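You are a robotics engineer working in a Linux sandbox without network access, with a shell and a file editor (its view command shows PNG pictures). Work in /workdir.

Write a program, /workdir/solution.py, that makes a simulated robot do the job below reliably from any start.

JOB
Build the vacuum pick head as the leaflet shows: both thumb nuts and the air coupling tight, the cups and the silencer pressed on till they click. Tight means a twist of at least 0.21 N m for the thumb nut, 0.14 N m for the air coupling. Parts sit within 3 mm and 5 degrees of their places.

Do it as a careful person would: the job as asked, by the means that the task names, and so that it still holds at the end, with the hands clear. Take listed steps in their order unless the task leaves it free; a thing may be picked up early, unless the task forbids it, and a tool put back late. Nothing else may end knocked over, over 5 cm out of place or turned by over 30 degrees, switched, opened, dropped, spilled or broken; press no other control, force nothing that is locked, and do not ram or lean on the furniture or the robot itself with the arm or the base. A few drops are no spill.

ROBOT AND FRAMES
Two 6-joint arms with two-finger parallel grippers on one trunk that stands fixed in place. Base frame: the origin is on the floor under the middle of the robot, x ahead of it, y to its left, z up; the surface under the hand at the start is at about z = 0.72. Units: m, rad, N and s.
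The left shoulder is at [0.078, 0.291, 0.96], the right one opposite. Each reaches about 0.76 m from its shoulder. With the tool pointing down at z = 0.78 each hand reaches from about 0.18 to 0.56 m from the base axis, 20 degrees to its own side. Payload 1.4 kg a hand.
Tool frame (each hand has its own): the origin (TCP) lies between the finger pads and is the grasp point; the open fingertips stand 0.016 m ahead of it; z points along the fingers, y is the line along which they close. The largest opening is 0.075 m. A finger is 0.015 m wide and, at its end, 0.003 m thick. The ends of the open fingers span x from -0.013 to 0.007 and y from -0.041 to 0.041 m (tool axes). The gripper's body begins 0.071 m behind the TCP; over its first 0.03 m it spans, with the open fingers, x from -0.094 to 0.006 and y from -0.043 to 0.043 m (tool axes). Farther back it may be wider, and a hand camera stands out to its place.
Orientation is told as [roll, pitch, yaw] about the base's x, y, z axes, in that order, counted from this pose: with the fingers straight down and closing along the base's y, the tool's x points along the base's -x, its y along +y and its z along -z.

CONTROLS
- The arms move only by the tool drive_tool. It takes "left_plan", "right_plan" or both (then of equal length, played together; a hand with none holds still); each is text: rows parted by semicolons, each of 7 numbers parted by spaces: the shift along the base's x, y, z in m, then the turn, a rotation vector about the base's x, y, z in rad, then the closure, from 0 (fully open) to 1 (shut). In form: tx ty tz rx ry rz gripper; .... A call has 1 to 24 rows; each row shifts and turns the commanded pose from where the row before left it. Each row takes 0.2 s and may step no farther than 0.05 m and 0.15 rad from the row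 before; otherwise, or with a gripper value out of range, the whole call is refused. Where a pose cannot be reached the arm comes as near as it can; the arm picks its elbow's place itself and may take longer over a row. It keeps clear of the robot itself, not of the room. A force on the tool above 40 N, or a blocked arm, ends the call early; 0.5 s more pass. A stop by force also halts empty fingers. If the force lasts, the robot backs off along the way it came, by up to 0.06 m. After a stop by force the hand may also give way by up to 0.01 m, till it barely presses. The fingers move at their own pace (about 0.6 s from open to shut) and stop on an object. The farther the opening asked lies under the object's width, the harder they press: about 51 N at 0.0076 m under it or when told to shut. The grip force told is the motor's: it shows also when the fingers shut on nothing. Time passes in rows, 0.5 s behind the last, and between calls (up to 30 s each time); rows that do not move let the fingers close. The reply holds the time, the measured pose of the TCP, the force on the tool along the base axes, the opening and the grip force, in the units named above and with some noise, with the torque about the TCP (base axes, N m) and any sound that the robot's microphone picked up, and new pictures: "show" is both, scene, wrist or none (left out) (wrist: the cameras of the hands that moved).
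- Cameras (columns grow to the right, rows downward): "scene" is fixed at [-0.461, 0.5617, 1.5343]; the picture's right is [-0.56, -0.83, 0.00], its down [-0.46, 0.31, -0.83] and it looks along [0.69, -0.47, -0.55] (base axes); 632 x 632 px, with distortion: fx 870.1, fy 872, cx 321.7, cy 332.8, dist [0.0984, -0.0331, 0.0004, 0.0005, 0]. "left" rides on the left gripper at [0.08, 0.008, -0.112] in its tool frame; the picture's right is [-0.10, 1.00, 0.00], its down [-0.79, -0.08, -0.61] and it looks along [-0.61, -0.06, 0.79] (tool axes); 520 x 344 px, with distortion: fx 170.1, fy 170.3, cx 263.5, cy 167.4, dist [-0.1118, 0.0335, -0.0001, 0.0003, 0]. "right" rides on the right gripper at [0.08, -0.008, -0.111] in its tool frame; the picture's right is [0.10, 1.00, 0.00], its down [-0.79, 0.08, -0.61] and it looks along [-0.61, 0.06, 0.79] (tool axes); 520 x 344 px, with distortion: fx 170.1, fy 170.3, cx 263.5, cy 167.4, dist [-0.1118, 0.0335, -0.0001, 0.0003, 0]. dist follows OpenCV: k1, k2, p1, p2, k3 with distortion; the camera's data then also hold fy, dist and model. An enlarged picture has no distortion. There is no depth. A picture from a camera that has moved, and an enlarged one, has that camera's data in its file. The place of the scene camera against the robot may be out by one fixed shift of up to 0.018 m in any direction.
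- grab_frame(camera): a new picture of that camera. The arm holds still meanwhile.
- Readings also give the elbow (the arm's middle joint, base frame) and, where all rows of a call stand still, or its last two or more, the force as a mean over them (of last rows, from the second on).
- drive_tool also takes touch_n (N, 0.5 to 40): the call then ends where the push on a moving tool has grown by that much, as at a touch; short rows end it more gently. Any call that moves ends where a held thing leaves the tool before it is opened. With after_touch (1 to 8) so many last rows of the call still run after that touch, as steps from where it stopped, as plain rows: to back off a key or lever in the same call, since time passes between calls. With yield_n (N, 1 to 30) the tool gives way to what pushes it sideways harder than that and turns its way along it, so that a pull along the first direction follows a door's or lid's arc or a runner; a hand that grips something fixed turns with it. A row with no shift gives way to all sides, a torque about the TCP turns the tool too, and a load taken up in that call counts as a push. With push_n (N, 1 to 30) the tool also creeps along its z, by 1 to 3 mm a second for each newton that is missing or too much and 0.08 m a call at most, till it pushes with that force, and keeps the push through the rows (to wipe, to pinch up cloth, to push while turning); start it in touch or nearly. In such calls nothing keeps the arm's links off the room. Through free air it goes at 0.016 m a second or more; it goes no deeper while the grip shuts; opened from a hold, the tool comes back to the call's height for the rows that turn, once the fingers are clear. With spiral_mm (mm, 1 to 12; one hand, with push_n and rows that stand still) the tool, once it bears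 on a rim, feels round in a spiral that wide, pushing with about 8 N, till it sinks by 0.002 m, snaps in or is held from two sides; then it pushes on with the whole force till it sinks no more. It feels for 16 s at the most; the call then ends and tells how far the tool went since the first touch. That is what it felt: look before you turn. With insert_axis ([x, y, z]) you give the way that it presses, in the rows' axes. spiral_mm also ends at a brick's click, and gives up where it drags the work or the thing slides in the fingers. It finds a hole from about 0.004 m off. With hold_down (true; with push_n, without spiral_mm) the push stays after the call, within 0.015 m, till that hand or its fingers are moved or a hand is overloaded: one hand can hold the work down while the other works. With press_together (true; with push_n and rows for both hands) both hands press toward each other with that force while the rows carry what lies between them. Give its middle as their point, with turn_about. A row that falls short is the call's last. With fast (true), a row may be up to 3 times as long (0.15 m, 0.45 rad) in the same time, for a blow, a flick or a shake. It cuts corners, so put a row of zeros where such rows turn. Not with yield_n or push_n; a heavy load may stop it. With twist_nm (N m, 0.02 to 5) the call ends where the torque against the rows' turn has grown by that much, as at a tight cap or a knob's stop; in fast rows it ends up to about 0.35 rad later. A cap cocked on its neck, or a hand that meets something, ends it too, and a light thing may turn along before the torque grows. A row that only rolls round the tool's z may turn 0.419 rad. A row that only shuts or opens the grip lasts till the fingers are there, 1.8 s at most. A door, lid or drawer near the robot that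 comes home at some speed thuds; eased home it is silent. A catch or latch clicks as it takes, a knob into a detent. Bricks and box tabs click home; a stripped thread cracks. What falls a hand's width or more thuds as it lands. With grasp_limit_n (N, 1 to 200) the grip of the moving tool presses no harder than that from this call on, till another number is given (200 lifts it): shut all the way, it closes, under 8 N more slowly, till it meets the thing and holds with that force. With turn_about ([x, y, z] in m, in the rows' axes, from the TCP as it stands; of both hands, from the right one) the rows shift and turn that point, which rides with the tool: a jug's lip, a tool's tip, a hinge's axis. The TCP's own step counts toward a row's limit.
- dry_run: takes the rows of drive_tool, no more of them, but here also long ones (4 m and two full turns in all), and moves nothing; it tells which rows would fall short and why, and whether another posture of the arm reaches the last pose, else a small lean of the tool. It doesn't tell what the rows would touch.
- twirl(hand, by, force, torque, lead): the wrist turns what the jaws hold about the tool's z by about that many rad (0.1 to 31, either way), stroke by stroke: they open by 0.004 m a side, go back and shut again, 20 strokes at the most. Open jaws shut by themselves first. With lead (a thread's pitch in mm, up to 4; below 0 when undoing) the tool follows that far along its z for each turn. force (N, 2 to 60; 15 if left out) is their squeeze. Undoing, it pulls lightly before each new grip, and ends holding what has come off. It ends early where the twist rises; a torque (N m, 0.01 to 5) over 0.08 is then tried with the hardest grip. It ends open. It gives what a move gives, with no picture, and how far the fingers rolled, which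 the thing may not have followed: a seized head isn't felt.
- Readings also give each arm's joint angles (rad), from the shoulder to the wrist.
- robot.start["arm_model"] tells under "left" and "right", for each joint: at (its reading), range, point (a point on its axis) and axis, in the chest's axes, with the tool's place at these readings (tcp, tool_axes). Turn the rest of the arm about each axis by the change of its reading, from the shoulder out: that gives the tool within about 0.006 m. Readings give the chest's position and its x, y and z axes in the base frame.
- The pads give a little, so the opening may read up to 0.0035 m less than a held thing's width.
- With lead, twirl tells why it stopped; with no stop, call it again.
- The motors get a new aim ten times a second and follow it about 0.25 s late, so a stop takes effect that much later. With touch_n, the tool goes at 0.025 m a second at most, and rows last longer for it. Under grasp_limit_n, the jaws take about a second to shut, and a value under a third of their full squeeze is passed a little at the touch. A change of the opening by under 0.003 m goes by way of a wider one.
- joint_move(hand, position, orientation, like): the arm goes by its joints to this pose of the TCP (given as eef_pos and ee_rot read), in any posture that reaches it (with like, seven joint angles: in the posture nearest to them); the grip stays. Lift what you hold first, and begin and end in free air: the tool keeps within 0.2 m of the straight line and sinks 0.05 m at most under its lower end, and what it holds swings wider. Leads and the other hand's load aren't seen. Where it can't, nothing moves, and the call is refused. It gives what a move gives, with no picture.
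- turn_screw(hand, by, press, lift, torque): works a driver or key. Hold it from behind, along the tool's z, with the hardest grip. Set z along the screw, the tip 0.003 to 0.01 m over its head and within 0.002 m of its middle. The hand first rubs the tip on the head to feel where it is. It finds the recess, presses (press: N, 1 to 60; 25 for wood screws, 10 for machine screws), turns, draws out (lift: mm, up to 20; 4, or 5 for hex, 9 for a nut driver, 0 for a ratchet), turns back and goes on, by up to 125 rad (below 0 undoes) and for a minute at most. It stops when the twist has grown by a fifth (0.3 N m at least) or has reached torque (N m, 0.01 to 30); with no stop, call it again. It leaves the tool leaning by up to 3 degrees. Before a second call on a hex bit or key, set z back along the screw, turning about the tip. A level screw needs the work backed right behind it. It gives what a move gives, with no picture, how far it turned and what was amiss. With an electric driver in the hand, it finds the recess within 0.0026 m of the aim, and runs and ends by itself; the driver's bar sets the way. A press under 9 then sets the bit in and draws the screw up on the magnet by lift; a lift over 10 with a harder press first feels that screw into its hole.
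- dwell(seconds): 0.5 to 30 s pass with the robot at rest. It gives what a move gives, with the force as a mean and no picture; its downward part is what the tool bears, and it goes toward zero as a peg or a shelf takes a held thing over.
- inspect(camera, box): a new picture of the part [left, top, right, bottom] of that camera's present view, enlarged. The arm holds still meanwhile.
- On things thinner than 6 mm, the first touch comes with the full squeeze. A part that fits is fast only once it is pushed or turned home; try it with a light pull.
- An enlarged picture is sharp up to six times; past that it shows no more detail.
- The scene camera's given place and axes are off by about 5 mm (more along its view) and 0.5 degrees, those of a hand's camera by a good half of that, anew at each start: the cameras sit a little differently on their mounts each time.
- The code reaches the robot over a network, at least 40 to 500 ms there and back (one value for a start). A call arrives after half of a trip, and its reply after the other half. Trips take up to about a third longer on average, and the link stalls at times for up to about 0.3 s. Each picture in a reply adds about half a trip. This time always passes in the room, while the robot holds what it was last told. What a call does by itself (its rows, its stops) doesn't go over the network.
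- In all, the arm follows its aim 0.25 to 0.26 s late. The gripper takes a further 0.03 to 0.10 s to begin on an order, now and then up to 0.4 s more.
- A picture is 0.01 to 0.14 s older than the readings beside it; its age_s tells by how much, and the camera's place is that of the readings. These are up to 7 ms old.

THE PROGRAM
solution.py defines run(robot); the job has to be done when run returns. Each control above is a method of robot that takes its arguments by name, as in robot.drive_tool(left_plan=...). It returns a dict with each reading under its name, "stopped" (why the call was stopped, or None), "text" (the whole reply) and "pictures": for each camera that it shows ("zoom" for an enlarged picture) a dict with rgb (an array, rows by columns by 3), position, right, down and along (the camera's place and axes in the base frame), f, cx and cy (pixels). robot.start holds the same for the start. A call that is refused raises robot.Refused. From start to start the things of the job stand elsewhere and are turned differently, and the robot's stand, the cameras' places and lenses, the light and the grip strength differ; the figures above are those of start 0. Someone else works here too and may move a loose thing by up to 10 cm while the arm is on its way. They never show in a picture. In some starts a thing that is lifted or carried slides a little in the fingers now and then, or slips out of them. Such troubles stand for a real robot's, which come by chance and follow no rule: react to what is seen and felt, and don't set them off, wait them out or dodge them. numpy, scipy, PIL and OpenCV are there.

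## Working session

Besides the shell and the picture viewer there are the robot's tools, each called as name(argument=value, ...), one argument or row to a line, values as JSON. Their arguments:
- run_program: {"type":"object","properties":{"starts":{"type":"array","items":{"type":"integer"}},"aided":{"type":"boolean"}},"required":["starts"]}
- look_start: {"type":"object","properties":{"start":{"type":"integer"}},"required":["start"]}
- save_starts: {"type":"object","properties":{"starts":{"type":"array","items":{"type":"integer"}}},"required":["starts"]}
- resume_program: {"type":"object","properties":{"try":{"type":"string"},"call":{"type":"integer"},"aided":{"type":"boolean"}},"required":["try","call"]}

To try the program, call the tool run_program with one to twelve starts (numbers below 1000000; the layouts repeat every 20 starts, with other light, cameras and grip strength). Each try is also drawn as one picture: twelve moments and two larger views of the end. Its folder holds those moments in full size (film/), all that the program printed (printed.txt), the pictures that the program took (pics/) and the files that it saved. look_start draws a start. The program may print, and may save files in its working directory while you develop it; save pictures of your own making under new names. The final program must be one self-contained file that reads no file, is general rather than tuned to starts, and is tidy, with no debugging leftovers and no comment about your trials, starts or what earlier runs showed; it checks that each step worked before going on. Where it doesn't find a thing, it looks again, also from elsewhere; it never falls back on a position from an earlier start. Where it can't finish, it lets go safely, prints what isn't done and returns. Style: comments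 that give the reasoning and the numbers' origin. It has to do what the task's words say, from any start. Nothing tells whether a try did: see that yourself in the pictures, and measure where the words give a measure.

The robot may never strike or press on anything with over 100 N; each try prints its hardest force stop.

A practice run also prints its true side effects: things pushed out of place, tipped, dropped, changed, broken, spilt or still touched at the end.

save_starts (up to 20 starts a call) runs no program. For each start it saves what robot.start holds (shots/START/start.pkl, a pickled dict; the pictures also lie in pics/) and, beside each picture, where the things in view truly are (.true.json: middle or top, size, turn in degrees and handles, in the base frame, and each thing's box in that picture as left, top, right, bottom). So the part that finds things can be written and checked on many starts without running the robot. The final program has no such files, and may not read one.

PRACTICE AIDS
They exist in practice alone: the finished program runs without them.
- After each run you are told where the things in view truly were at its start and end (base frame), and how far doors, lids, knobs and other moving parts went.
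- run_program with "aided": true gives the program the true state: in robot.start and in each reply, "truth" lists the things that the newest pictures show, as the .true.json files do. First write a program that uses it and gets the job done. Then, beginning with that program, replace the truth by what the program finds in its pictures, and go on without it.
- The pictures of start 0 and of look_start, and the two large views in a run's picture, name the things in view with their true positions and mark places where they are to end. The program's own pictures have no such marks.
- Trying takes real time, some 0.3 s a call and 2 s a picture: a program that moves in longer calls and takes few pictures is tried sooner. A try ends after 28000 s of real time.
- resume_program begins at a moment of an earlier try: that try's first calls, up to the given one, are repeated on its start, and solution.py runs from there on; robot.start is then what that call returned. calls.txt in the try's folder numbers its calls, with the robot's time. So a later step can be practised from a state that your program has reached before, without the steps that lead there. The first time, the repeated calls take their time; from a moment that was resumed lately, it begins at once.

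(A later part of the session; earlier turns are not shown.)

run_program(
  starts=[26,33,39,23,34,30,22,24,25,28],
  aided=true,
)

```text
start 26: the program ran to its end; ended at 1587 s after 939 calls; force stops 0; side effects: none; picture: runs/034_start26/film.png
truly, at the start (base frame, m): vacuum manifold middle [0.516, -0.057, 0.749], turned 85.0 degrees; brass stem middle [0.366, 0.24, 0.759], turned -108.0 degrees; brass stem middle [0.351, 0.192, 0.759], turned -108.0 degrees; brass stem middle [0.414, 0.224, 0.759], turned -108.0 degrees; brass stem middle [0.449, 0.189, 0.74], turned -75.0 degrees; brass stem middle [0.461, 0.209, 0.759], turned -108.0 degrees; brass stem middle [0.446, 0.161, 0.759], turned -108.0 degrees; keeper plate middle [0.416, -0.042, 0.74], turned -89.0 degrees; suction cup middle [0.43, -0.273, 0.744], turned -92.0 degrees; suction cup middle [0.429, -0.323, 0.744], turned -92.0 degrees; suction cup middle [0.48, -0.274, 0.744], turned -92.0 degrees; suction cup middle [0.479, -0.324, 0.744], turned -92.0 degrees; suction cup middle [0.53, -0.276, 0.744], turned -92.0 degrees; suction cup middle [0.529, -0.326, 0.744], turned -92.0 degrees; thumb nut middle [0.58, -0.277, 0.739], turned -92.0 degrees; thumb nut middle [0.579, -0.327, 0.739], turned -92.0 degrees
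truly, at the end (base frame, m): vacuum manifold middle [0.516, -0.056, 0.749], turned 84.0 degrees; brass stem middle [0.482, -0.133, 0.761], turned -145.0 degrees; brass stem middle [0.485, -0.101, 0.761], turned -132.0 degrees; brass stem middle [0.488, -0.069, 0.761], turned -139.0 degrees; brass stem middle [0.497, 0.026, 0.761], turned -129.0 degrees; brass stem middle [0.491, -0.037, 0.761], turned -136.0 degrees; brass stem middle [0.494, -0.006, 0.761], turned -125.0 degrees; keeper plate middle [0.49, -0.053, 0.762], turned -95.0 degrees; suction cup middle [0.494, -0.006, 0.792], turned -31.0 degrees; suction cup middle [0.497, 0.026, 0.792], turned -50.0 degrees; suction cup middle [0.491, -0.037, 0.792], turned -143.0 degrees; suction cup middle [0.488, -0.069, 0.792], turned 1.0 degrees; suction cup middle [0.482, -0.133, 0.792], turned -12.0 degrees; suction cup middle [0.485, -0.101, 0.792], turned -3.0 degrees; thumb nut middle [0.478, -0.179, 0.773], turned -114.0 degrees; thumb nut middle [0.502, 0.072, 0.773], turned -84.0 degrees
Not yet: no stem is found within reach.
The pick head is built.

start 33: the program ran to its end; ended at 1684 s after 991 calls; force stops 0; side effects: none; picture: runs/034_start33/film.png
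truly, at the start (base frame, m): vacuum manifold middle [0.478, 0.029, 0.749], turned 86.0 degrees; brass stem middle [0.352, 0.302, 0.759], turned -59.0 degrees; brass stem middle [0.378, 0.259, 0.759], turned -59.0 degrees; brass stem middle [0.395, 0.328, 0.759], turned -59.0 degrees; brass stem middle [0.42, 0.285, 0.759], turned -59.0 degrees; brass stem middle [0.437, 0.354, 0.759], turned -59.0 degrees; brass stem middle [0.47, 0.325, 0.759], turned -36.0 degrees; keeper plate middle [0.288, 0.002, 0.74], turned -86.0 degrees; suction cup middle [0.381, -0.188, 0.744], turned -106.0 degrees; suction cup middle [0.367, -0.236, 0.744], turned -106.0 degrees; suction cup middle [0.441, -0.226, 0.741], turned -131.0 degrees; suction cup middle [0.415, -0.25, 0.744], turned -106.0 degrees; suction cup middle [0.477, -0.215, 0.744], turned -106.0 degrees; suction cup middle [0.463, -0.263, 0.744], turned -106.0 degrees; thumb nut middle [0.525, -0.229, 0.739], turned -106.0 degrees; thumb nut middle [0.512, -0.277, 0.739], turned -106.0 degrees
truly, at the end (base frame, m): vacuum manifold middle [0.477, 0.029, 0.749], turned 86.0 degrees; brass stem middle [0.445, -0.049, 0.761], turned -104.0 degrees; brass stem middle [0.448, -0.016, 0.761], turned -91.0 degrees; brass stem middle [0.45, 0.015, 0.761], turned -101.0 degrees; brass stem middle [0.452, 0.047, 0.761], turned -90.0 degrees; brass stem middle [0.455, 0.079, 0.761], turned -97.0 degrees; brass stem middle [0.457, 0.111, 0.761], turned -74.0 degrees; keeper plate middle [0.452, 0.031, 0.762], turned -94.0 degrees; suction cup middle [0.455, 0.079, 0.792], turned -81.0 degrees; suction cup middle [0.457, 0.111, 0.792], turned -71.0 degrees; suction cup middle [0.445, -0.049, 0.792], turned 29.0 degrees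; suction cup middle [0.452, 0.047, 0.792], turned -62.0 degrees; suction cup middle [0.448, -0.016, 0.792], turned -30.0 degrees; suction cup middle [0.45, 0.015, 0.792], turned -171.0 degrees; thumb nut middle [0.442, -0.094, 0.773], turned -91.0 degrees; thumb nut middle [0.461, 0.157, 0.773], turned -92.0 degrees
Not yet: the coupling at -32 mm along the manifold is not seen there.
Not yet: no coupling is found within reach.
Not yet: no coupling is found within reach.
Not yet: no coupling is found within reach.
Not yet: no coupling is found within reach.
Not yet: no coupling is found within reach.
Stopped: six tries in a row have failed.
Not done: the coupling at -32 mm along the manifold; the silencer at +32 mm along the manifold.

start 39: the program ran to its end; ended at 651 s after 500 calls; force stops 0; side effects: keeper is still touched; picture: runs/034_start39/film.png
truly, at the start (base frame, m): vacuum manifold middle [0.522, 0.06, 0.749], turned -91.0 degrees; brass stem middle [0.445, 0.307, 0.759], turned -87.0 degrees; brass stem middle [0.447, 0.257, 0.759], turned -87.0 degrees; brass stem middle [0.494, 0.31, 0.759], turned -87.0 degrees; brass stem middle [0.463, 0.151, 0.729], turned -105.0 degrees; brass stem middle [0.544, 0.313, 0.759], turned -87.0 degrees; brass stem middle [0.547, 0.263, 0.759], turned -87.0 degrees; keeper plate middle [0.36, 0.109, 0.74], turned -98.0 degrees; suction cup middle [0.329, -0.213, 0.744], turned -114.0 degrees; suction cup middle [0.308, -0.259, 0.744], turned -114.0 degrees; suction cup middle [0.374, -0.233, 0.744], turned -114.0 degrees; suction cup middle [0.354, -0.279, 0.744], turned -114.0 degrees; suction cup middle [0.42, -0.253, 0.744], turned -114.0 degrees; suction cup middle [0.394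, -0.285, 0.744], turned -153.0 degrees; thumb nut middle [0.466, -0.274, 0.739], turned -114.0 degrees; thumb nut middle [0.445, -0.319, 0.739], turned -114.0 degrees
truly, at the end (base frame, m): vacuum manifold middle [0.522, 0.06, 0.749], turned -91.0 degrees; brass stem middle [0.546, -0.02, 0.761], turned -122.0 degrees; brass stem middle [0.547, 0.012, 0.761], turned -111.0 degrees; brass stem middle [0.548, 0.044, 0.761], turned -116.0 degrees; brass stem middle [0.549, 0.14, 0.761], turned 6.0 degrees; brass stem middle [0.548, 0.076, 0.761], turned -114.0 degrees; brass stem middle [0.548, 0.108, 0.761], turned -104.0 degrees; keeper plate middle [0.491, 0.085, 0.937], turned -26.0 degrees; suction cup middle [0.329, -0.213, 0.744], turned -114.0 degrees; suction cup middle [0.308, -0.259, 0.744], turned -114.0 degrees; suction cup middle [0.374, -0.233, 0.744], turned -114.0 degrees; suction cup middle [0.42, -0.253, 0.744], turned -114.0 degrees; suction cup middle [0.394, -0.285, 0.744], turned -153.0 degrees; thumb nut middle [0.466, -0.274, 0.739], turned -114.0 degrees; thumb nut middle [0.445, -0.319, 0.739], turned -114.0 degrees; air coupling middle [0.594, 0.315, 0.757], turned -87.0 degrees
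Not yet: no grip suits the keeper at +0 mm along the manifold.
Not yet: there is no place to set the keeper down.
Not yet: there is no place to set the keeper down.
Not yet: there is no place to set the keeper down.
Not yet: there is no place to set the keeper down.
Not yet: there is no place to set the keeper down.
Stopped: six tries in a row have failed.
Stopped: there is no place to set the keeper down.
Not done: the keeper at +0 mm along the manifold; the nut at -126 mm along the manifold; the nut at +126 mm along the manifold; the cup at -80 mm along the manifold; the cup at -48 mm along the manifold; the cup at -16 mm along the manifold; the cup at +16 mm along the manifold; the cup at +48 mm along the manifold; the cup at +80 mm along the manifold; the coupling at -32 mm along the manifold; the silencer at +32 mm along the manifold.

start 23: the program ran to its end; ended at 1498 s after 792 calls; force stops 0; side effects: none; picture: runs/034_start23/film.png
truly, at the start (base frame, m): vacuum manifold middle [0.453, 0.027, 0.749], turned -101.0 degrees; brass stem middle [0.301, 0.317, 0.759], turned -96.0 degrees; brass stem middle [0.296, 0.267, 0.759], turned -96.0 degrees; brass stem middle [0.351, 0.311, 0.759], turned -96.0 degrees; brass stem middle [0.345, 0.262, 0.759], turned -96.0 degrees; brass stem middle [0.4, 0.306, 0.759], turned -96.0 degrees; brass stem middle [0.401, 0.273, 0.759], turned 173.0 degrees; keeper plate middle [0.331, 0.065, 0.74], turned -93.0 degrees; suction cup middle [0.403, -0.219, 0.744], turned -85.0 degrees; suction cup middle [0.407, -0.268, 0.744], turned -85.0 degrees; suction cup middle [0.453, -0.214, 0.744], turned -85.0 degrees; suction cup middle [0.457, -0.264, 0.744], turned -85.0 degrees; suction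 cup middle [0.502, -0.209, 0.744], turned -85.0 degrees; suction cup middle [0.507, -0.259, 0.744], turned -85.0 degrees; thumb nut middle [0.552, -0.205, 0.739], turned -85.0 degrees; thumb nut middle [0.557, -0.254, 0.739], turned -85.0 degrees
truly, at the end (base frame, m): vacuum manifold middle [0.452, 0.027, 0.749], turned -101.0 degrees; brass stem middle [0.481, 0.038, 0.761], turned -85.0 degrees; brass stem middle [0.468, -0.025, 0.761], turned -26.0 degrees; brass stem middle [0.475, 0.006, 0.761], turned -136.0 degrees; brass stem middle [0.462, -0.057, 0.761], turned -131.0 degrees; brass stem middle [0.493, 0.101, 0.761], turned -123.0 degrees; brass stem middle [0.487, 0.069, 0.761], turned 149.0 degrees; keeper plate middle [0.478, 0.021, 0.762], turned -101.0 degrees; suction cup middle [0.487, 0.069, 0.792], turned -56.0 degrees; suction cup middle [0.493, 0.101, 0.792], turned -46.0 degrees; suction cup middle [0.475, 0.006, 0.792], turned -150.0 degrees; suction cup middle [0.481, 0.038, 0.792], turned -40.0 degrees; suction cup middle [0.462, -0.057, 0.792], turned -25.0 degrees; suction cup middle [0.468, -0.025, 0.792], turned -35.0 degrees; thumb nut middle [0.453, -0.102, 0.773], turned -103.0 degrees; thumb nut middle [0.503, 0.145, 0.773], turned -78.0 degrees
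The pick head is built.

start 34: the program ran to its end; ended at 1453 s after 866 calls; force stops 0; side effects: none; picture: runs/034_start34/film.png
truly, at the start (base frame, m): vacuum manifold middle [0.503, -0.056, 0.749], turned 98.0 degrees; brass stem middle [0.476, 0.29, 0.759], turned -118.0 degrees; brass stem middle [0.521, 0.191, 0.759], turned -18.0 degrees; brass stem middle [0.53, 0.252, 0.759], turned 11.0 degrees; brass stem middle [0.497, 0.222, 0.759], turned -118.0 degrees; brass stem middle [0.557, 0.217, 0.759], turned 93.0 degrees; brass stem middle [0.549, 0.176, 0.759], turned 62.0 degrees; keeper plate middle [0.372, 0.016, 0.74], turned -94.0 degrees; suction cup middle [0.447, -0.256, 0.744], turned -102.0 degrees; suction cup middle [0.437, -0.305, 0.744], turned -102.0 degrees; suction cup middle [0.496, -0.267, 0.744], turned -102.0 degrees; suction cup middle [0.486, -0.316, 0.744], turned -102.0 degrees; suction cup middle [0.545, -0.277, 0.744], turned -102.0 degrees; suction cup middle [0.534, -0.326, 0.744], turned -102.0 degrees; thumb nut middle [0.594, -0.287, 0.739], turned -102.0 degrees; thumb nut middle [0.583, -0.336, 0.739], turned -102.0 degrees
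truly, at the end (base frame, m): vacuum manifold middle [0.503, -0.055, 0.749], turned 97.0 degrees; brass stem middle [0.488, -0.138, 0.761], turned -165.0 degrees; brass stem middle [0.476, -0.043, 0.761], turned -38.0 degrees; brass stem middle [0.479, -0.074, 0.761], turned -27.0 degrees; brass stem middle [0.484, -0.106, 0.761], turned -154.0 degrees; brass stem middle [0.472, -0.011, 0.761], turned 74.0 degrees; brass stem middle [0.468, 0.021, 0.761], turned 50.0 degrees; keeper plate middle [0.477, -0.059, 0.762], turned -83.0 degrees; suction cup middle [0.472, -0.011, 0.792], turned -152.0 degrees; suction cup middle [0.468, 0.021, 0.792], turned -152.0 degrees; suction cup middle [0.479, -0.074, 0.792], turned -147.0 degrees; suction cup middle [0.476, -0.043, 0.792], turned -137.0 degrees; suction cup middle [0.488, -0.138, 0.792], turned -104.0 degrees; suction cup middle [0.484, -0.106, 0.792], turned -133.0 degrees; thumb nut middle [0.493, -0.183, 0.773], turned -124.0 degrees; thumb nut middle [0.462, 0.067, 0.773], turned -89.0 degrees
The pick head is built.

start 30: the program ran to its end; ended at 1530 s after 930 calls; force stops 0; side effects: none; picture: runs/034_start30/film.png
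truly, at the start (base frame, m): vacuum manifold middle [0.54, 0.064, 0.749], turned -97.0 degrees; brass stem middle [0.374, 0.297, 0.759], turned -101.0 degrees; brass stem middle [0.393, 0.267, 0.759], turned -67.0 degrees; brass stem middle [0.409, 0.311, 0.759], turned -79.0 degrees; brass stem middle [0.439, 0.286, 0.759], turned -67.0 degrees; brass stem middle [0.465, 0.352, 0.759], turned -67.0 degrees; brass stem middle [0.485, 0.306, 0.759], turned -67.0 degrees; keeper plate middle [0.363, -0.024, 0.74], turned -85.0 degrees; suction cup middle [0.49, -0.184, 0.744], turned -103.0 degrees; suction cup middle [0.479, -0.233, 0.744], turned -103.0 degrees; suction cup middle [0.539, -0.195, 0.744], turned -103.0 degrees; suction cup middle [0.528, -0.244, 0.744], turned -103.0 degrees; suction cup middle [0.588, -0.207, 0.744], turned -103.0 degrees; suction cup middle [0.576, -0.255, 0.744], turned -103.0 degrees; thumb nut middle [0.636, -0.218, 0.739], turned -103.0 degrees; thumb nut middle [0.625, -0.267, 0.739], turned -103.0 degrees
truly, at the end (base frame, m): vacuum manifold middle [0.516, 0.064, 0.749], turned -99.0 degrees; brass stem middle [0.53, -0.019, 0.761], turned -136.0 degrees; brass stem middle [0.535, 0.013, 0.761], turned -93.0 degrees; brass stem middle [0.539, 0.045, 0.761], turned -107.0 degrees; brass stem middle [0.544, 0.076, 0.761], turned -92.0 degrees; brass stem middle [0.549, 0.108, 0.761], turned -96.0 degrees; brass stem middle [0.554, 0.14, 0.761], turned -87.0 degrees; keeper plate middle [0.542, 0.06, 0.762], turned -99.0 degrees; suction cup middle [0.554, 0.14, 0.792], turned -72.0 degrees; suction cup middle [0.549, 0.108, 0.792], turned -72.0 degrees; suction cup middle [0.539, 0.045, 0.792], turned -69.0 degrees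; suction cup middle [0.544, 0.076, 0.792], turned -71.0 degrees; suction cup middle [0.53, -0.019, 0.792], turned -72.0 degrees; suction cup middle [0.535, 0.013, 0.792], turned -64.0 degrees; thumb nut middle [0.523, -0.064, 0.773], turned -121.0 degrees; thumb nut middle [0.561, 0.185, 0.773], turned -73.0 degrees
The pick head is built.

start 22: the program ran to its end; ended at 1487 s after 793 calls; force stops 0; side effects: none; picture: runs/034_start22/film.png
truly, at the start (base frame, m): vacuum manifold middle [0.422, 0.02, 0.749], turned -107.0 degrees; brass stem middle [0.317, 0.26, 0.759], turned -89.0 degrees; brass stem middle [0.318, 0.21, 0.759], turned -89.0 degrees; brass stem middle [0.367, 0.261, 0.759], turned -89.0 degrees; brass stem middle [0.385, 0.218, 0.759], turned -169.0 degrees; brass stem middle [0.417, 0.262, 0.759], turned -89.0 degrees; brass stem middle [0.418, 0.212, 0.759], turned -89.0 degrees; keeper plate middle [0.243, 0.059, 0.74], turned -89.0 degrees; suction cup middle [0.254, -0.202, 0.744], turned -121.0 degrees; suction cup middle [0.229, -0.245, 0.744], turned -121.0 degrees; suction cup middle [0.297, -0.228, 0.744], turned -121.0 degrees; suction cup middle [0.271, -0.271, 0.744], turned -121.0 degrees; suction cup middle [0.34, -0.254, 0.744], turned -121.0 degrees; suction cup middle [0.3, -0.302, 0.744], turned -153.0 degrees; thumb nut middle [0.383, -0.279, 0.739], turned -121.0 degrees; thumb nut middle [0.357, -0.322, 0.739], turned -121.0 degrees
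truly, at the end (base frame, m): vacuum manifold middle [0.422, 0.02, 0.749], turned -107.0 degrees; brass stem middle [0.423, -0.063, 0.761], turned 137.0 degrees; brass stem middle [0.432, -0.033, 0.761], turned -112.0 degrees; brass stem middle [0.441, -0.002, 0.761], turned -120.0 degrees; brass stem middle [0.451, 0.028, 0.761], turned 168.0 degrees; brass stem middle [0.46, 0.058, 0.761], turned -113.0 degrees; brass stem middle [0.47, 0.089, 0.761], turned -102.0 degrees; keeper plate middle [0.447, 0.013, 0.762], turned -107.0 degrees; suction cup middle [0.46, 0.058, 0.792], turned -155.0 degrees; suction cup middle [0.422, -0.063, 0.792], turned -124.0 degrees; suction cup middle [0.441, -0.002, 0.792], turned 161.0 degrees; suction cup middle [0.432, -0.033, 0.792], turned -102.0 degrees; suction cup middle [0.47, 0.089, 0.792], turned -86.0 degrees; suction cup middle [0.451, 0.028, 0.792], turned 149.0 degrees; thumb nut middle [0.409, -0.108, 0.773], turned -129.0 degrees; thumb nut middle [0.484, 0.133, 0.773], turned -105.0 degrees
The pick head is built.

start 24: the program ran to its end; ended at 1604 s after 923 calls; force stops 0; side effects: none; picture: runs/034_start24/film.png
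truly, at the start (base frame, m): vacuum manifold middle [0.474, -0.081, 0.749], turned -68.0 degrees; brass stem middle [0.412, 0.28, 0.759], turned -122.0 degrees; brass stem middle [0.385, 0.238, 0.759], turned -122.0 degrees; brass stem middle [0.454, 0.254, 0.759], turned -122.0 degrees; brass stem middle [0.428, 0.211, 0.759], turned -122.0 degrees; brass stem middle [0.497, 0.227, 0.759], turned -122.0 degrees; brass stem middle [0.47, 0.185, 0.759], turned -122.0 degrees; keeper plate middle [0.334, -0.059, 0.74], turned -93.0 degrees; suction cup middle [0.324, -0.287, 0.744], turned -98.0 degrees; suction cup middle [0.317, -0.336, 0.744], turned -98.0 degrees; suction cup middle [0.373, -0.294, 0.744], turned -98.0 degrees; suction cup middle [0.367, -0.343, 0.744], turned -98.0 degrees; suction cup middle [0.423, -0.3, 0.744], turned -98.0 degrees; suction cup middle [0.416, -0.35, 0.744], turned -98.0 degrees; thumb nut middle [0.472, -0.307, 0.739], turned -98.0 degrees; thumb nut middle [0.466, -0.357, 0.739], turned -98.0 degrees
truly, at the end (base frame, m): vacuum manifold middle [0.474, -0.08, 0.749], turned -68.0 degrees; brass stem middle [0.515, -0.115, 0.761], turned -164.0 degrees; brass stem middle [0.527, -0.145, 0.761], turned -150.0 degrees; brass stem middle [0.492, -0.055, 0.761], turned -156.0 degrees; brass stem middle [0.503, -0.085, 0.761], turned -152.0 degrees; brass stem middle [0.468, 0.004, 0.761], turned -70.0 degrees; brass stem middle [0.48, -0.026, 0.761], turned -146.0 degrees; keeper plate middle [0.498, -0.071, 0.762], turned -69.0 degrees; suction cup middle [0.48, -0.026, 0.792], turned -137.0 degrees; suction cup middle [0.468, 0.004, 0.792], turned -142.0 degrees; suction cup middle [0.503, -0.085, 0.792], turned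 -138.0 degrees; suction cup middle [0.492, -0.055, 0.792], turned 21.0 degrees; suction cup middle [0.515, -0.115, 0.792], turned -165.0 degrees; suction cup middle [0.527, -0.145, 0.792], turned -70.0 degrees; thumb nut middle [0.544, -0.187, 0.773], turned -116.0 degrees; thumb nut middle [0.451, 0.047, 0.773], turned -85.0 degrees
Not yet: the coupling has slipped out of the left hand.
Not yet: no coupling is found within reach.
Not yet: no coupling is found within reach.
Not yet: no coupling is found within reach.
Not yet: no coupling is found within reach.
Not yet: no coupling is found within reach.
Stopped: six tries in a row have failed.
Not done: the coupling at -32 mm along the manifold; the silencer at +32 mm along the manifold.

start 25: the program ran to its end; ended at 1671 s after 973 calls; force stops 0; side effects: none; picture: runs/034_start25/film.png
truly, at the start (base frame, m): vacuum manifold middle [0.422, -0.031, 0.749], turned -102.0 degrees; brass stem middle [0.411, 0.287, 0.759], turned -80.0 degrees; brass stem middle [0.419, 0.238, 0.759], turned -80.0 degrees; brass stem middle [0.46, 0.295, 0.759], turned -80.0 degrees; brass stem middle [0.469, 0.246, 0.759], turned -80.0 degrees; brass stem middle [0.51, 0.304, 0.759], turned -80.0 degrees; brass stem middle [0.518, 0.254, 0.759], turned -80.0 degrees; keeper plate middle [0.263, 0.033, 0.74], turned -90.0 degrees; suction cup middle [0.278, -0.243, 0.744], turned -92.0 degrees; suction cup middle [0.276, -0.293, 0.744], turned -92.0 degrees; suction cup middle [0.317, -0.233, 0.744], turned 133.0 degrees; suction cup middle [0.326, -0.295, 0.744], turned -92.0 degrees; suction cup middle [0.378, -0.247, 0.744], turned -92.0 degrees; suction cup middle [0.376, -0.297, 0.744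], turned -92.0 degrees; thumb nut middle [0.428, -0.249, 0.739], turned -92.0 degrees; thumb nut middle [0.426, -0.299, 0.739], turned -92.0 degrees
truly, at the end (base frame, m): vacuum manifold middle [0.422, -0.031, 0.749], turned -103.0 degrees; brass stem middle [0.43, -0.115, 0.761], turned -126.0 degrees; brass stem middle [0.436, -0.084, 0.761], turned -117.0 degrees; brass stem middle [0.443, -0.052, 0.761], turned -123.0 degrees; brass stem middle [0.45, -0.021, 0.761], turned -25.0 degrees; brass stem middle [0.457, 0.01, 0.761], turned -116.0 degrees; brass stem middle [0.464, 0.041, 0.761], turned -66.0 degrees; keeper plate middle [0.448, -0.036, 0.762], turned -103.0 degrees; suction cup middle [0.436, -0.084, 0.792], turned -55.0 degrees; suction cup middle [0.43, -0.115, 0.792], turned 34.0 degrees; suction cup middle [0.443, -0.052, 0.792], turned -137.0 degrees; suction cup middle [0.464, 0.041, 0.792], turned -52.0 degrees; suction cup middle [0.45, -0.021, 0.792], turned -36.0 degrees; suction cup middle [0.457, 0.01, 0.792], turned -154.0 degrees; thumb nut middle [0.42, -0.16, 0.773], turned -115.0 degrees; thumb nut middle [0.475, 0.086, 0.773], turned -85.0 degrees
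Not yet: the coupling at -32 mm along the manifold is not seen there.
Not yet: a coupling is not where it was.
Not yet: a coupling is not where it was.
Not yet: a coupling is not where it was.
Not yet: a coupling is not where it was.
Not yet: no coupling is found within reach.
Stopped: six tries in a row have failed.
Not done: the coupling at -32 mm along the manifold; the silencer at +32 mm along the manifold.

start 28: the program ran to its end; ended at 817 s after 531 calls; force stops 0; side effects: none; picture: runs/034_start28/film.png
truly, at the start (base frame, m): vacuum manifold middle [0.47, 0.012, 0.749], turned -98.0 degrees; brass stem middle [0.345, 0.288, 0.759], turned -161.0 degrees; brass stem middle [0.381, 0.242, 0.759], turned -70.0 degrees; brass stem middle [0.398, 0.284, 0.759], turned -149.0 degrees; brass stem middle [0.428, 0.26, 0.759], turned -70.0 degrees; brass stem middle [0.457, 0.324, 0.759], turned -70.0 degrees; brass stem middle [0.475, 0.277, 0.759], turned -70.0 degrees; keeper plate middle [0.325, 0.029, 0.74], turned -84.0 degrees; suction cup middle [0.416, -0.241, 0.744], turned -91.0 degrees; suction cup middle [0.414, -0.291, 0.744], turned -91.0 degrees; suction cup middle [0.465, -0.242, 0.744], turned -91.0 degrees; suction cup middle [0.464, -0.292, 0.744], turned -91.0 degrees; suction cup middle [0.515, -0.243, 0.744], turned -91.0 degrees; suction cup middle [0.514, -0.293, 0.744], turned -91.0 degrees; thumb nut middle [0.565, -0.244, 0.739], turned -91.0 degrees; thumb nut middle [0.564, -0.294, 0.739], turned -91.0 degrees
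truly, at the end (base frame, m): vacuum manifold middle [0.47, 0.012, 0.749], turned -98.0 degrees; brass stem middle [0.485, -0.072, 0.761], turned 158.0 degrees; brass stem middle [0.489, -0.039, 0.761], turned -99.0 degrees; brass stem middle [0.494, -0.008, 0.761], turned 177.0 degrees; brass stem middle [0.499, 0.024, 0.761], turned -97.0 degrees; brass stem middle [0.503, 0.055, 0.761], turned -13.0 degrees; brass stem middle [0.508, 0.087, 0.761], turned -94.0 degrees; keeper plate middle [0.319, 0.219, 0.735], turned -15.0 degrees; suction cup middle [0.416, -0.241, 0.744], turned -91.0 degrees; suction cup middle [0.414, -0.291, 0.744], turned -91.0 degrees; suction cup middle [0.465, -0.242, 0.744], turned -91.0 degrees; suction cup middle [0.464, -0.292, 0.744], turned -91.0 degrees; suction cup middle [0.515, -0.243, 0.744], turned -91.0 degrees; suction cup middle [0.514, -0.293, 0.744], turned -91.0 degrees; thumb nut middle [0.565, -0.244, 0.739], turned -91.0 degrees; thumb nut middle [0.564, -0.294, 0.739], turned -91.0 degrees
Not yet: a keeper is not where it was.
Not yet: the keeper has slipped out of the left hand.
Not yet: no keeper is found within reach.
Not yet: a keeper is not where it was.
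Not yet: no keeper is found within reach.
Not yet: no keeper is found within reach.
Stopped: six tries in a row have failed.
Not done: the keeper at +0 mm along the manifold; the nut at -126 mm along the manifold; the nut at +126 mm along the manifold; the cup at -80 mm along the manifold; the cup at -48 mm along the manifold; the cup at -16 mm along the manifold; the cup at +16 mm along the manifold; the cup at +48 mm along the manifold; the cup at +80 mm along the manifold; the coupling at -32 mm along the manifold; the silencer at +32 mm along the manifold.
```

```bash
cd /workdir && cat src/p50*
```

```text
# ---------------------------------------------------------------- what a hand does with one part

FULL_GRIP = 200  # as a limit on the grip force, this lifts the limit
# The search reaches (pixels) of a fit from a guess that is good to some millimetres, or to one.
WIDE, NARROW = (20, 14, 10, 7, 5, 3, 2, 2), (6, 4, 3, 2, 2)


class Place:
    """Where a part belongs on the manifold, in mm: its foot is first guided at entry and ends at seat."""

    def __init__(self, shape, x, y, entry, seat):
        self.shape, self.frame = shape, pose(np.array([x, y, seat]) * MM)
        self.depth = (entry - seat) * MM
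        self.thing = None  # the part, once it is there
        self.done = False

    def __str__(self):
        return f"the {self.shape.name} at {self.frame[0, 3] / MM:+.0f} mm along the manifold"


def fit_part(shot, shape, guess, cov, reaches, start=None):
    """Fits a part in a picture. The guess, the start and the result's place are frames of the room."""
    model = lambda frame: unmasked(shot, frame, shape.edges(inv(frame)[:3, 3]), shot.mask)
    seen = lambda frame: inv(shot.camera) @ frame
    fit = Fit(shot, seen(guess), cov, model, reaches, seen(guess if start is None else start))
    fit.place = shot.camera @ fit.frame
    return fit


def refit(shot, thing, start=None):
    """The same for a loose part. From one posture to the next the arm's own place is in doubt too."""
    return fit_part(shot, thing.shape, thing.frame, thing.doubt + spread(0.7, 0.3), WIDE, start)


def best_fit(fits):
    return max(fits, key=lambda fit: fit.share)


def tumbled(shots, thing, floor):
    """Whether a part stands or lies, which end is which and how it slopes: (the share of its edges found, the part).

    It is fitted from many guesses in each picture, and the best of those are tried in all pictures.
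    """
    shape, painted = thing.shape, UP * thing.shape.paint[0][0] * MM
    spot = np.r_[carry(thing.frame, painted)[:2], floor]
    frames = [pose(spot)] + [resting(shape, spot, leaning(heading(-thing.frame[:3, 2]) + spin * DEG, tilt * DEG))
                             for spin in (0, -15, 15, 180, 165, 195) for tilt in (75, 90, 105)]
    guesses = [Thing(shape, shifted(frame, (spot - carry(frame, painted)) * (1, 1, 0))) for frame in frames]
    candidates = []
    for shot in shots:
        survey = Survey([shot])
        fits = [refit(shot, guess, start) for guess in guesses for start in (guess.frame, survey.centred(shape, guess.frame))]
        candidates += [Thing(shape, fit.place) for fit in sorted(fits, key=lambda fit: -fit.share)[:4]]
    results = [(0, thing)]
    for candidate in candidates:
        shares = []
        for shot in shots * 2:
            fit = refit(shot, candidate)
            shares.append(fit.share)
            if fit.hits:
                candidate.frame, candidate.doubt = fit.place, fit.cov
        sunk = max(0, TABLE - 3 * MM - candidate.hull[:, 2].min())
        results.append((np.mean(shares[len(shots):]) - 30 * sunk, candidate))
    return max(results, key=lambda result: result[0])


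class Crank:
    """Swings a hand about the axis of a part on its thread. at(yaw) gives the tool's pose.

    The camera's weight bends the soft wrist differently at each yaw, by up to 3 mm at the fingers.
    So the commands' lead is learnt with open jaws, in the middle of the stroke and at both ends.
    """

    def __init__(self, hand, at, yaws):
        self.hand, self.at = hand, at
        self.stations = np.linspace(*yaws, 3)
        self.leads = np.tile(hand.lead, (3, 1))
        self.yaw = self.stations[1]
        for end in (2, 0):
            self.swing(self.stations[end], 0.12)
            self.leads[end] = hand.command - hand.joints

    def swing(self, last, step, **options):
        """Turns to that yaw in rows of that step (rad). Returns whether the twist has stopped it."""
        hand = self.hand
        lead = np.polyfit(self.stations, self.leads, 2)
        joints, path = hand.joints, [hand.command] if "opening" in options else []
        for yaw in np.linspace(self.yaw, last, int(abs(last - self.yaw) / step) + 2)[1:]:
            joints = hand.reach(self.at(yaw), joints)
            path.append(joints + np.polyval(lead, yaw))
        stopped = hand.drive(path, **options)
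        self.yaw = last + gap(self.at(last), hand.pose)[5] * stopped
        return stopped

    def wind_back(self, opening):
        """Opens, and goes to the beginning of the stroke."""
        hand, target = self.hand, self.at(self.stations[0])
        self.swing(self.stations[0], 0.12, opening=opening)
        hand.lead = self.leads[0] + 0.3 * (hand.command - hand.joints - self.leads[0])
        for _ in range(3):
            if norm(gap(hand.pose, target)[:3]) > 1.5 * MM:
                hand.correct(target)
        self.leads[0] = hand.lead

    def tighten(self, twist):
        """Turns on in small steps until the mean of three twists is that high, or the stroke ends. Returns the mean.

        On a free thread the twist reads up to 0.08 N m, and it scatters by 0.04, hence the means and margins.
        The manifold only begins to turn along at 0.55 N m.
        """
        twists = [0, 0, self.hand.twist]
        while self.yaw > self.stations[2] and np.mean(twists[-3:]) < twist:
            self.swing(self.yaw - (0.03 if twists[-1] > 0.13 else 0.06), 0.12, still=1)
            twists.append(self.hand.twist)
            SAY("tighten", self.hand.twist, (self.hand.command - self.hand.joints) * 1e3, TRUE(None, self.hand.pose))  #DBG
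        return np.mean(twists[-3:]) if np.mean(twists[-3:]) >= twist else max(np.mean(twists[-8:]), min(twists[-1], 0.2))


class Fitter:
    """Works with one hand at a time, while the other one is parked."""

    def __init__(self, robot):
        self.belief = Belief()
        self.bench = Bench(self.belief)
        self.hands = [Hand(robot, side, self.belief) for side in ("right", "left")]
        self.hand = self.hands[0]

    def use(self, hand):
        if hand is not self.hand:
            self.hand.park()
            self.hand = hand

    def nearer_hand(self, point):
        return min(self.hands, key=lambda hand: hand.distance(point))

    # ---- seeing

    def manifold_shot(self, margin, place=None):
        """A picture of the manifold, or of a place and the 13 cm of the bar next to it."""
        points = np.c_[MANIFOLD_OUTLINE, np.zeros(len(MANIFOLD_OUTLINE))] * MM
        if place and place.shape is not KEEPER:
            middle = np.clip(place.frame[0, 3] / MM, -75, 75)
            points = np.vstack([np.array([(middle + x, y, 0) for x in (-65, 65) for y in (-20, 20)]) * MM,
                                carry(place.frame, place.shape.hull + UP * place.depth)])
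        shot = self.hand.look(carry(self.belief.manifold, points), margin, 4)
        if self.hand.held:
            shot.hide(carry(self.hand.load, self.hand.held.shape.hull), 5)
        return shot

    def search_manifold(self, shot, span, yaws, cell):
        """The manifold's frame in the camera's, within that span and those yaws of where it is believed."""
        plane = inv(shot.camera) @ self.belief.manifold
        edges = self.bench.assembly_edges(shot, plane)
        if len(edges) < 50:
            return plane
        return search_plane(shot, plane, flattened(edges, inv(plane)[:3, 3]), span, yaws * DEG, cell)[1]

    def fit_manifold(self, shot, span=0.0, least=0.65, without=None):
        """Takes the manifold's place in a picture into the belief, if that least share of its edges is found."""
        start = inv(shot.camera) @ self.belief.manifold
        if span:
            start = self.search_manifold(shot, span, np.arange(-9, 10, 1.5), 1.5 * MM)
        edges = self.bench.assembly_edges(shot, start, without)
        fit = self.hand.track_manifold(shot, lambda frame: edges, (8, 5, 3, 2, 2), start)
        SHOW("man", shot, [fit], span, fit.evidence[2] * U6, bad=fit.share < 0.78)  #DBG
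        if fit.share < least or fit.hits < 60:
            return False
        self.belief.update(*fit.evidence)
        shot.camera = self.hand.camera
        return True

    def follow_manifold(self, shot, without=None):
        """The same for a manifold that may have been pushed a little."""
        if not self.fit_manifold(shot, without=without):
            self.belief.jostle_manifold(8, 3)
            if not self.fit_manifold(shot, 15 * MM, without=without):
                raise Missing("the manifold is not where it was")

    def see_load(self, cov=spread((0.5, 0.5, 0.3), 0.7)):
        """Finds how the part sits in the fingers, also after it has slid or swung between the pads."""
        hand, shape = self.hand, self.hand.held.shape
        shot = hand.look(carry(hand.load, shape.hull), 12 * MM)
        fit = fit_part(shot, shape, hand.load, cov, (10,) + NARROW)
        if fit.share < 0.75:
            slid = spread_about(hand.held.frame, pose(PAD), (4, 0.3, 4), (0.5, 10, 0.5))
            other = best_fit([
                fit_part(shot, shape, hand.load, slid, WIDE, hand.pose @ swing @ hand.held.frame @ pose(UP * slide * MM))
                for swing in (pose(PAD, turn((0, angle * DEG, 0))) @ pose(-PAD) for angle in (0, -12, 12))
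                for slide in (0, -5, -10)])
            if other.share > fit.share + 0.12:  # the freer fit always finds a little more
                fit = other
        SHOW("load", shot, [fit], shape.name, step_between(hand.load, fit.place) * U6, bad=fit.share < 0.75)  #DBG
        if fit.share < 0.5:
            raise Trouble(f"the {shape.name} is not seen properly in the {hand.side} hand")
        hand.hold(shape, inv(hand.pose) @ fit.place)

    def part_shot(self, thing, margin):
        """A picture of a loose part, with the parts that stand before it masked."""
        shot = self.hand.look(thing.hull, margin, 5)
        eye = shot.camera[:3, 3]
        for other in self.bench.loose:
            if norm(other.waist - eye) < norm(thing.waist - eye) - 10 * MM:
                shot.hide(other.hull)
        return shot

    def locate(self, thing):
        """Finds a loose part within 12 mm of its place."""
        shot = self.part_shot(thing, 14 * MM)
        starts = [thing.frame] if thing.shape is KEEPER else [thing.frame, Survey([shot]).centred(thing.shape, thing.frame)]
        fit = best_fit([refit(shot, thing, start) for start in starts])
        SHOW("part", shot, [fit], thing.shape.name, gap(thing.frame, fit.place) * U6, bad=fit.share < 0.7 or not thing.stands)  #DBG
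        if fit.share < 0.5:
            raise Missing(f"a {thing.shape.name} is not where it was")
        thing.frame, thing.doubt = fit.place, fit.cov

    def height_over_seat(self, place):
        """How far a part stands over its seat, as the hand's camera now sees it."""
        self.belief.jostle_manifold(0.5, 0.2)
        shot = self.manifold_shot(5 * MM, place)
        self.follow_manifold(shot, place.thing)
        seat, eye = self.belief.manifold @ place.frame, shot.camera[:3, 3]
        for other in map(self.bench.placed, self.bench.fitted):
            if place.shape is KEEPER and other.shape is not KEEPER or (
                    other.shape is not KEEPER and norm((other.waist - eye)[:2]) < norm((seat[:3, 3] - eye)[:2]) - 10 * MM):
                shot.hide(other.hull[other.hull[:, 2] > self.belief.manifold[2, 3]])
        deck = self.bench.deck(place) - place.frame[2, 3]
        model = lambda frame: unmasked(shot, frame, above(place.shape.edges(inv(frame)[:3, 3]), deck), shot.mask)
        guess = inv(shot.camera) @ seat
        fit = best_fit([Fit(shot, guess, spread((0.3, 0.3, 10), (1, 1, 0.3)), model, (10,) + NARROW, guess @ pose(UP * height))
                        for height in np.arange(0, place.depth + 2 * MM, 3 * MM)])
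        SHOW("seat", shot, [fit], place.shape.name, step_between(guess, fit.frame) * U6, bad=fit.share < 0.7)  #DBG
        if fit.share < 0.5:
            raise Missing(f"{place} is not seen there")
        return step_between(guess, fit.frame)[2]

    # ---- taking and letting go

    def hover(self, thing, target, grip):
        """Goes to where the open fingertips are 14 mm over a part. Returns the height over the gripping pose."""
        rise = thing.hull[:, 2].max() - carry(target, TIPS)[:, 2].min() + 14 * MM
        self.hand.travel(shifted(target, UP * rise), opening=grip.opening(thing.shape))
        return rise

    def come_down(self, target, rise):
        self.hand.line_up(shifted(target, UP * (rise - 8 * MM)), 2.5 * MM)
        self.hand.correct(shifted(target, UP * 6 * MM), stride=12 * MM)
        self.hand.line_up(target, 1.5 * MM, stride=4 * MM)

    def pick(self, thing, grip, yaw):
        hand, shape = self.hand, thing.shape
        floor = self.bench.floor(thing.waist)
        rise = self.hover(thing, grip.pose(thing, yaw, floor), grip)
        self.locate(thing)
        target = grip.pose(thing, thing.suited(yaw), floor)
        self.come_down(target, rise)
        SAY("grip", gap(hand.pose, target)[:3] * 1e3)  #DBG
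        hand.grip(0, grasp_limit_n=FULL_GRIP)
        self.bench.loose.remove(thing)
        frame = inv(hand.pose) @ thing.frame
        frame[:3, 3] -= carry(frame, UP * grip.waist) * (0, 1, 0)  # the jaws have centred it
        hand.hold(shape, frame)
        hand.correct(shifted(hand.pose, UP * 25 * MM), stride=8 * MM)
        hand.move(hand.eased(shifted(hand.pose, UP * 45 * MM)))
        self.see_load(spread((0.7, 0.7, 0.5), 1.5))

    def let_go(self, top, opening):
        """Opens without strain and rises till the fingertips are 15 mm over that height."""
        hand = self.hand
        hand.relax()
        hand.held = None
        hand.grip(opening)
        rise = top + 15 * MM - carry(hand.pose, TIPS)[:, 2].min()
        if rise > 0:
            hand.move(hand.eased(shifted(hand.pose, UP * rise)), stride=12 * MM)

    def set_down(self, frame):
        """Puts the held part on the table at this frame."""
        hand, shape = self.hand, self.hand.held.shape
        at = lambda height: hand.holding(shifted(frame, UP * height * MM))
        hand.travel(at(20))
        self.see_load()
        for height in (10, 4, -2):
            hand.correct(at(height), stride=4 * MM)
        hand.press(2)
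        thing = Thing(shape, hand.load)
        SAY("set down", gap(frame, hand.load) * U6)  #DBG
        self.let_go(thing.hull[:, 2].max(), 2 * shape.radius + LOOSE_MARGIN)
        if thing.frame[2, 2] > math.cos(shape.sway + 5 * DEG):
            thing = Thing(shape, flat_pose(*thing.frame[:2, 3], TABLE, 0))
        self.bench.loose.append(thing)

    # ---- fitting

    def occupy(self, place, height):
        """Notes that a part is in its place, that high over its seat."""
        place.thing = Thing(place.shape, place.frame @ pose(UP * height))
        self.bench.fitted.append(place.thing)

    def insert(self, place, yaw):
        """Brings the held part to its place, and lets go of it when it is in as far as it goes without turning."""
        hand, shape = self.hand, place.shape

        def entry(height=0):
            seat = Thing(shape, self.belief.manifold @ place.frame)
            return flat_pose(*(seat.frame[:3, 3] + UP * (place.depth + height * MM)), seat.suited(yaw))

        lift = 8 if shape is KEEPER else 0  # the stems' barbs stand that much over the shoulders that guide it
        hand.travel(hand.holding(entry(18 + lift)))
        for _ in range(3):
            self.see_load()
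            self.follow_manifold(self.manifold_shot(5 * MM, place))
            far = norm(gap(hand.load, entry())[:2]) > 8 * MM
            hand.line_up(hand.holding(entry((18 if far else 10) + lift)), 2 * MM)
            if not far:
                break
        hand.heard = ""
        hand.correct(hand.holding(entry(5 + lift)), stride=4 * MM)
        self.feel_in(entry(), 2.2 * MM if shape in TIGHT else 5 * MM if shape is KEEPER else 3.2 * MM)
        if shape not in TIGHT:
            self.push_home(place, shifted(entry(), -UP * place.depth))
        self.occupy(place, place.depth - 3 * MM if shape in TIGHT else 0)
        self.let_go(self.bench.placed(place.thing).hull[:, 2].max() + lift * 3 * MM, 2 * shape.grip_radius + CLOSE_MARGIN)

    def feel_in(self, entry, depth):
        """Lowers the held part until it is that deep under the entry.

        The holes forgive about 1 mm, and are seen to about as much. Where the part stays on the rim,
        the hole is not; it is then lifted and tried where the hole now most likely is.
        """
        spots = np.moveaxis(np.mgrid[-20:21, -20:21, 0:1][..., 0], 0, 2) * 0.25 * MM
        chance = np.exp(-0.5 * (norm(spots, axis=2) / (1.4 * MM)) ** 2)
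        for _ in range(12):
            aim = shifted(entry, spots.reshape(-1, 3)[cv2.GaussianBlur(chance, (0, 0), 3).argmax()])
            self.hand.line_up(self.hand.holding(shifted(aim, UP * 2.5 * MM)), 1.2 * MM, stride=4 * MM)
            trace = [gap(entry, aim) * U6, gap(entry, self.hand.load) * U6]  #DBG
            for rest in self.nudges(aim, depth):
                trace.append(gap(entry, rest) * U6)  #DBG
                way = gap(entry, rest)[:3]
                if -way[2] > depth:
                    SAY("in", _, " ".join("(%.1f %.1f %.1f|%.1f)" % tuple(w[[0, 1, 2, 5]]) for w in trace))  #DBG
                    return
                chance *= 1 - 0.5 * np.exp(-(norm((spots - way)[..., :2], axis=2) / MM) ** 4)
            SAY("not in", " ".join("(%.1f %.1f %.1f|%.1f)" % tuple(w[[0, 1, 2, 5]]) for w in trace))  #DBG
        raise Trouble(f"the {self.hand.held.shape.name} does not go in")

    def nudges(self, aim, depth):
        """Sets the held part down with about 4 N, and yields its frame after that and after each nudge.

        Friction holds it off the aim, so the command is moved farther and farther until it slides there.
        """
        hand, offset, spin = self.hand, np.zeros(3), 0
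        for count in range(4):
            pushed = pose(aim[:3, 3] + offset - UP * (depth + 1.5 * MM), turn(UP * spin) @ aim[:3, :3])
            joints = hand.nearby(hand.holding(pushed)) + hand.lead + hand.effort(min(count, 2), hand.load[:3, 3])
            hand.drive(hand.between(hand.command, joints, 2.5 * MM))
            if count and 1.2 * MM < gap(hand.load, aim)[2] < depth:
                hand.press(2 + 2 * count)  # it may be in already, and only rub on the wall
            yield hand.load
            miss = gap(hand.load, aim)
            way = miss[:3] * (1, 1, 0)
            offset += unit(way) * np.clip(1.3 * norm(way), 1.2 * MM, 3 * MM)  # more would drag the manifold along
            spin += miss[5]

    def push_home(self, place, seat):
        """Pushes ever harder until the part is down, and has clicked if it is one that clicks."""
        hand = self.hand
        hand.correct(hand.holding(shifted(seat, -UP * 3 * MM)), stride=5 * MM)
        for force in (4, 8, 14, 22):
            hand.press(force)
            SAY("pressed", force, gap(seat, hand.load) * U6, hand.heard)  #DBG
            if "snap" in hand.heard if place.shape in CLICKING else gap(seat, hand.load)[2] < 2 * MM:
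                return
        if gap(seat, hand.load)[2] > 2 * MM:
            raise Trouble(f"{place} does not go home")

    def screw(self, place, grip, yaws):
        """Runs a part down its thread in strokes from the first of the yaws to the last, and tightens it."""
        hand, shape, thing = self.hand, place.shape, place.thing
        stroke = PITCH * (yaws[0] - yaws[1]) / (2 * math.pi)
        at = lambda yaw: grip.pose(self.bench.placed(thing), yaw)
        rise = self.hover(self.bench.placed(thing), at(np.mean(yaws)), grip)
        height = self.height_over_seat(place)
        thing.frame = place.frame @ pose(UP * height)
        self.come_down(at(np.mean(yaws)), rise)
        crank, snug = Crank(hand, at, yaws), False
        while height > -2.5 * MM:  # the fingers lose up to a tenth of a stroke
            crank.wind_back(grip.opening(shape))
            SAY("stroke", height * 1e3, gap(at(yaws[0]), hand.pose) * U6, TRUE(shape, hand.pose))  #DBG
            hand.grip(0, grasp_limit_n=FULL_GRIP)
            if hand.opening < 1.6 * shape.grip_radius:
                raise Missing(f"{place} is not between the fingers")
            # The stop on the twist comes late, so the strokes that may meet the seat are slow.
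            snug = snug or crank.swing(yaws[1], 0.12 if height > stroke + 0.5 * MM else 0.06, twist_nm=0.1)
            SAY("   end", snug, hand.twist, (crank.yaw - yaws[1]) / DEG, gap(at(crank.yaw), hand.pose) * U6, TRUE(shape, hand.pose))  #DBG
            if snug or hand.twist > 0.15:
                twist = crank.tighten(TIGHT[shape] + 0.14)
                if twist > TIGHT[shape] + 0.09:  # a weak grip may slip before the full margin
                    thing.frame = place.frame
                    return self.let_go(self.bench.placed(thing).hull[:, 2].max(), grip.opening(shape))
                snug = twist > 0.12
            height -= stroke
            thing.frame = place.frame @ pose(UP * max(height, 0))
        raise Trouble(f"{place} does not get tight")

    def pull(self, stud, grip, yaw, way):
        """Drags the manifold by one of its studs."""
        hand = self.hand
        rise = self.hover(self.bench.placed(stud), grip.pose(self.bench.placed(stud), yaw), grip)
        self.follow_manifold(self.manifold_shot(5 * MM))
        target = grip.pose(self.bench.placed(stud), yaw)
        self.come_down(target, rise)
        hand.grip(0, grasp_limit_n=FULL_GRIP)
        # The soft arm trails by about 12 mm under the manifold's friction.
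        hand.drive(np.array(hand.route([shifted(target, way + unit(way) * 12 * MM)], 6 * MM)) + hand.lead, still=1)
        # The bar turns about a point near its other stud.
        along, across, _ = gap(target, hand.pose)[:3] @ self.belief.manifold[:3, :3]
        self.belief.place_manifold(self.belief.manifold @ flat_pose(along, 0.45 * across, 0, 0.55 * across / stud.frame[0, 3]), 8, 3)
        SAY("pulled", way * 1e3, gap(target, hand.pose) * U6)  #DBG
        self.let_go(self.bench.placed(stud).hull[:, 2].max(), grip.opening(STUD))
        self.follow_manifold(self.manifold_shot(15 * MM))
```

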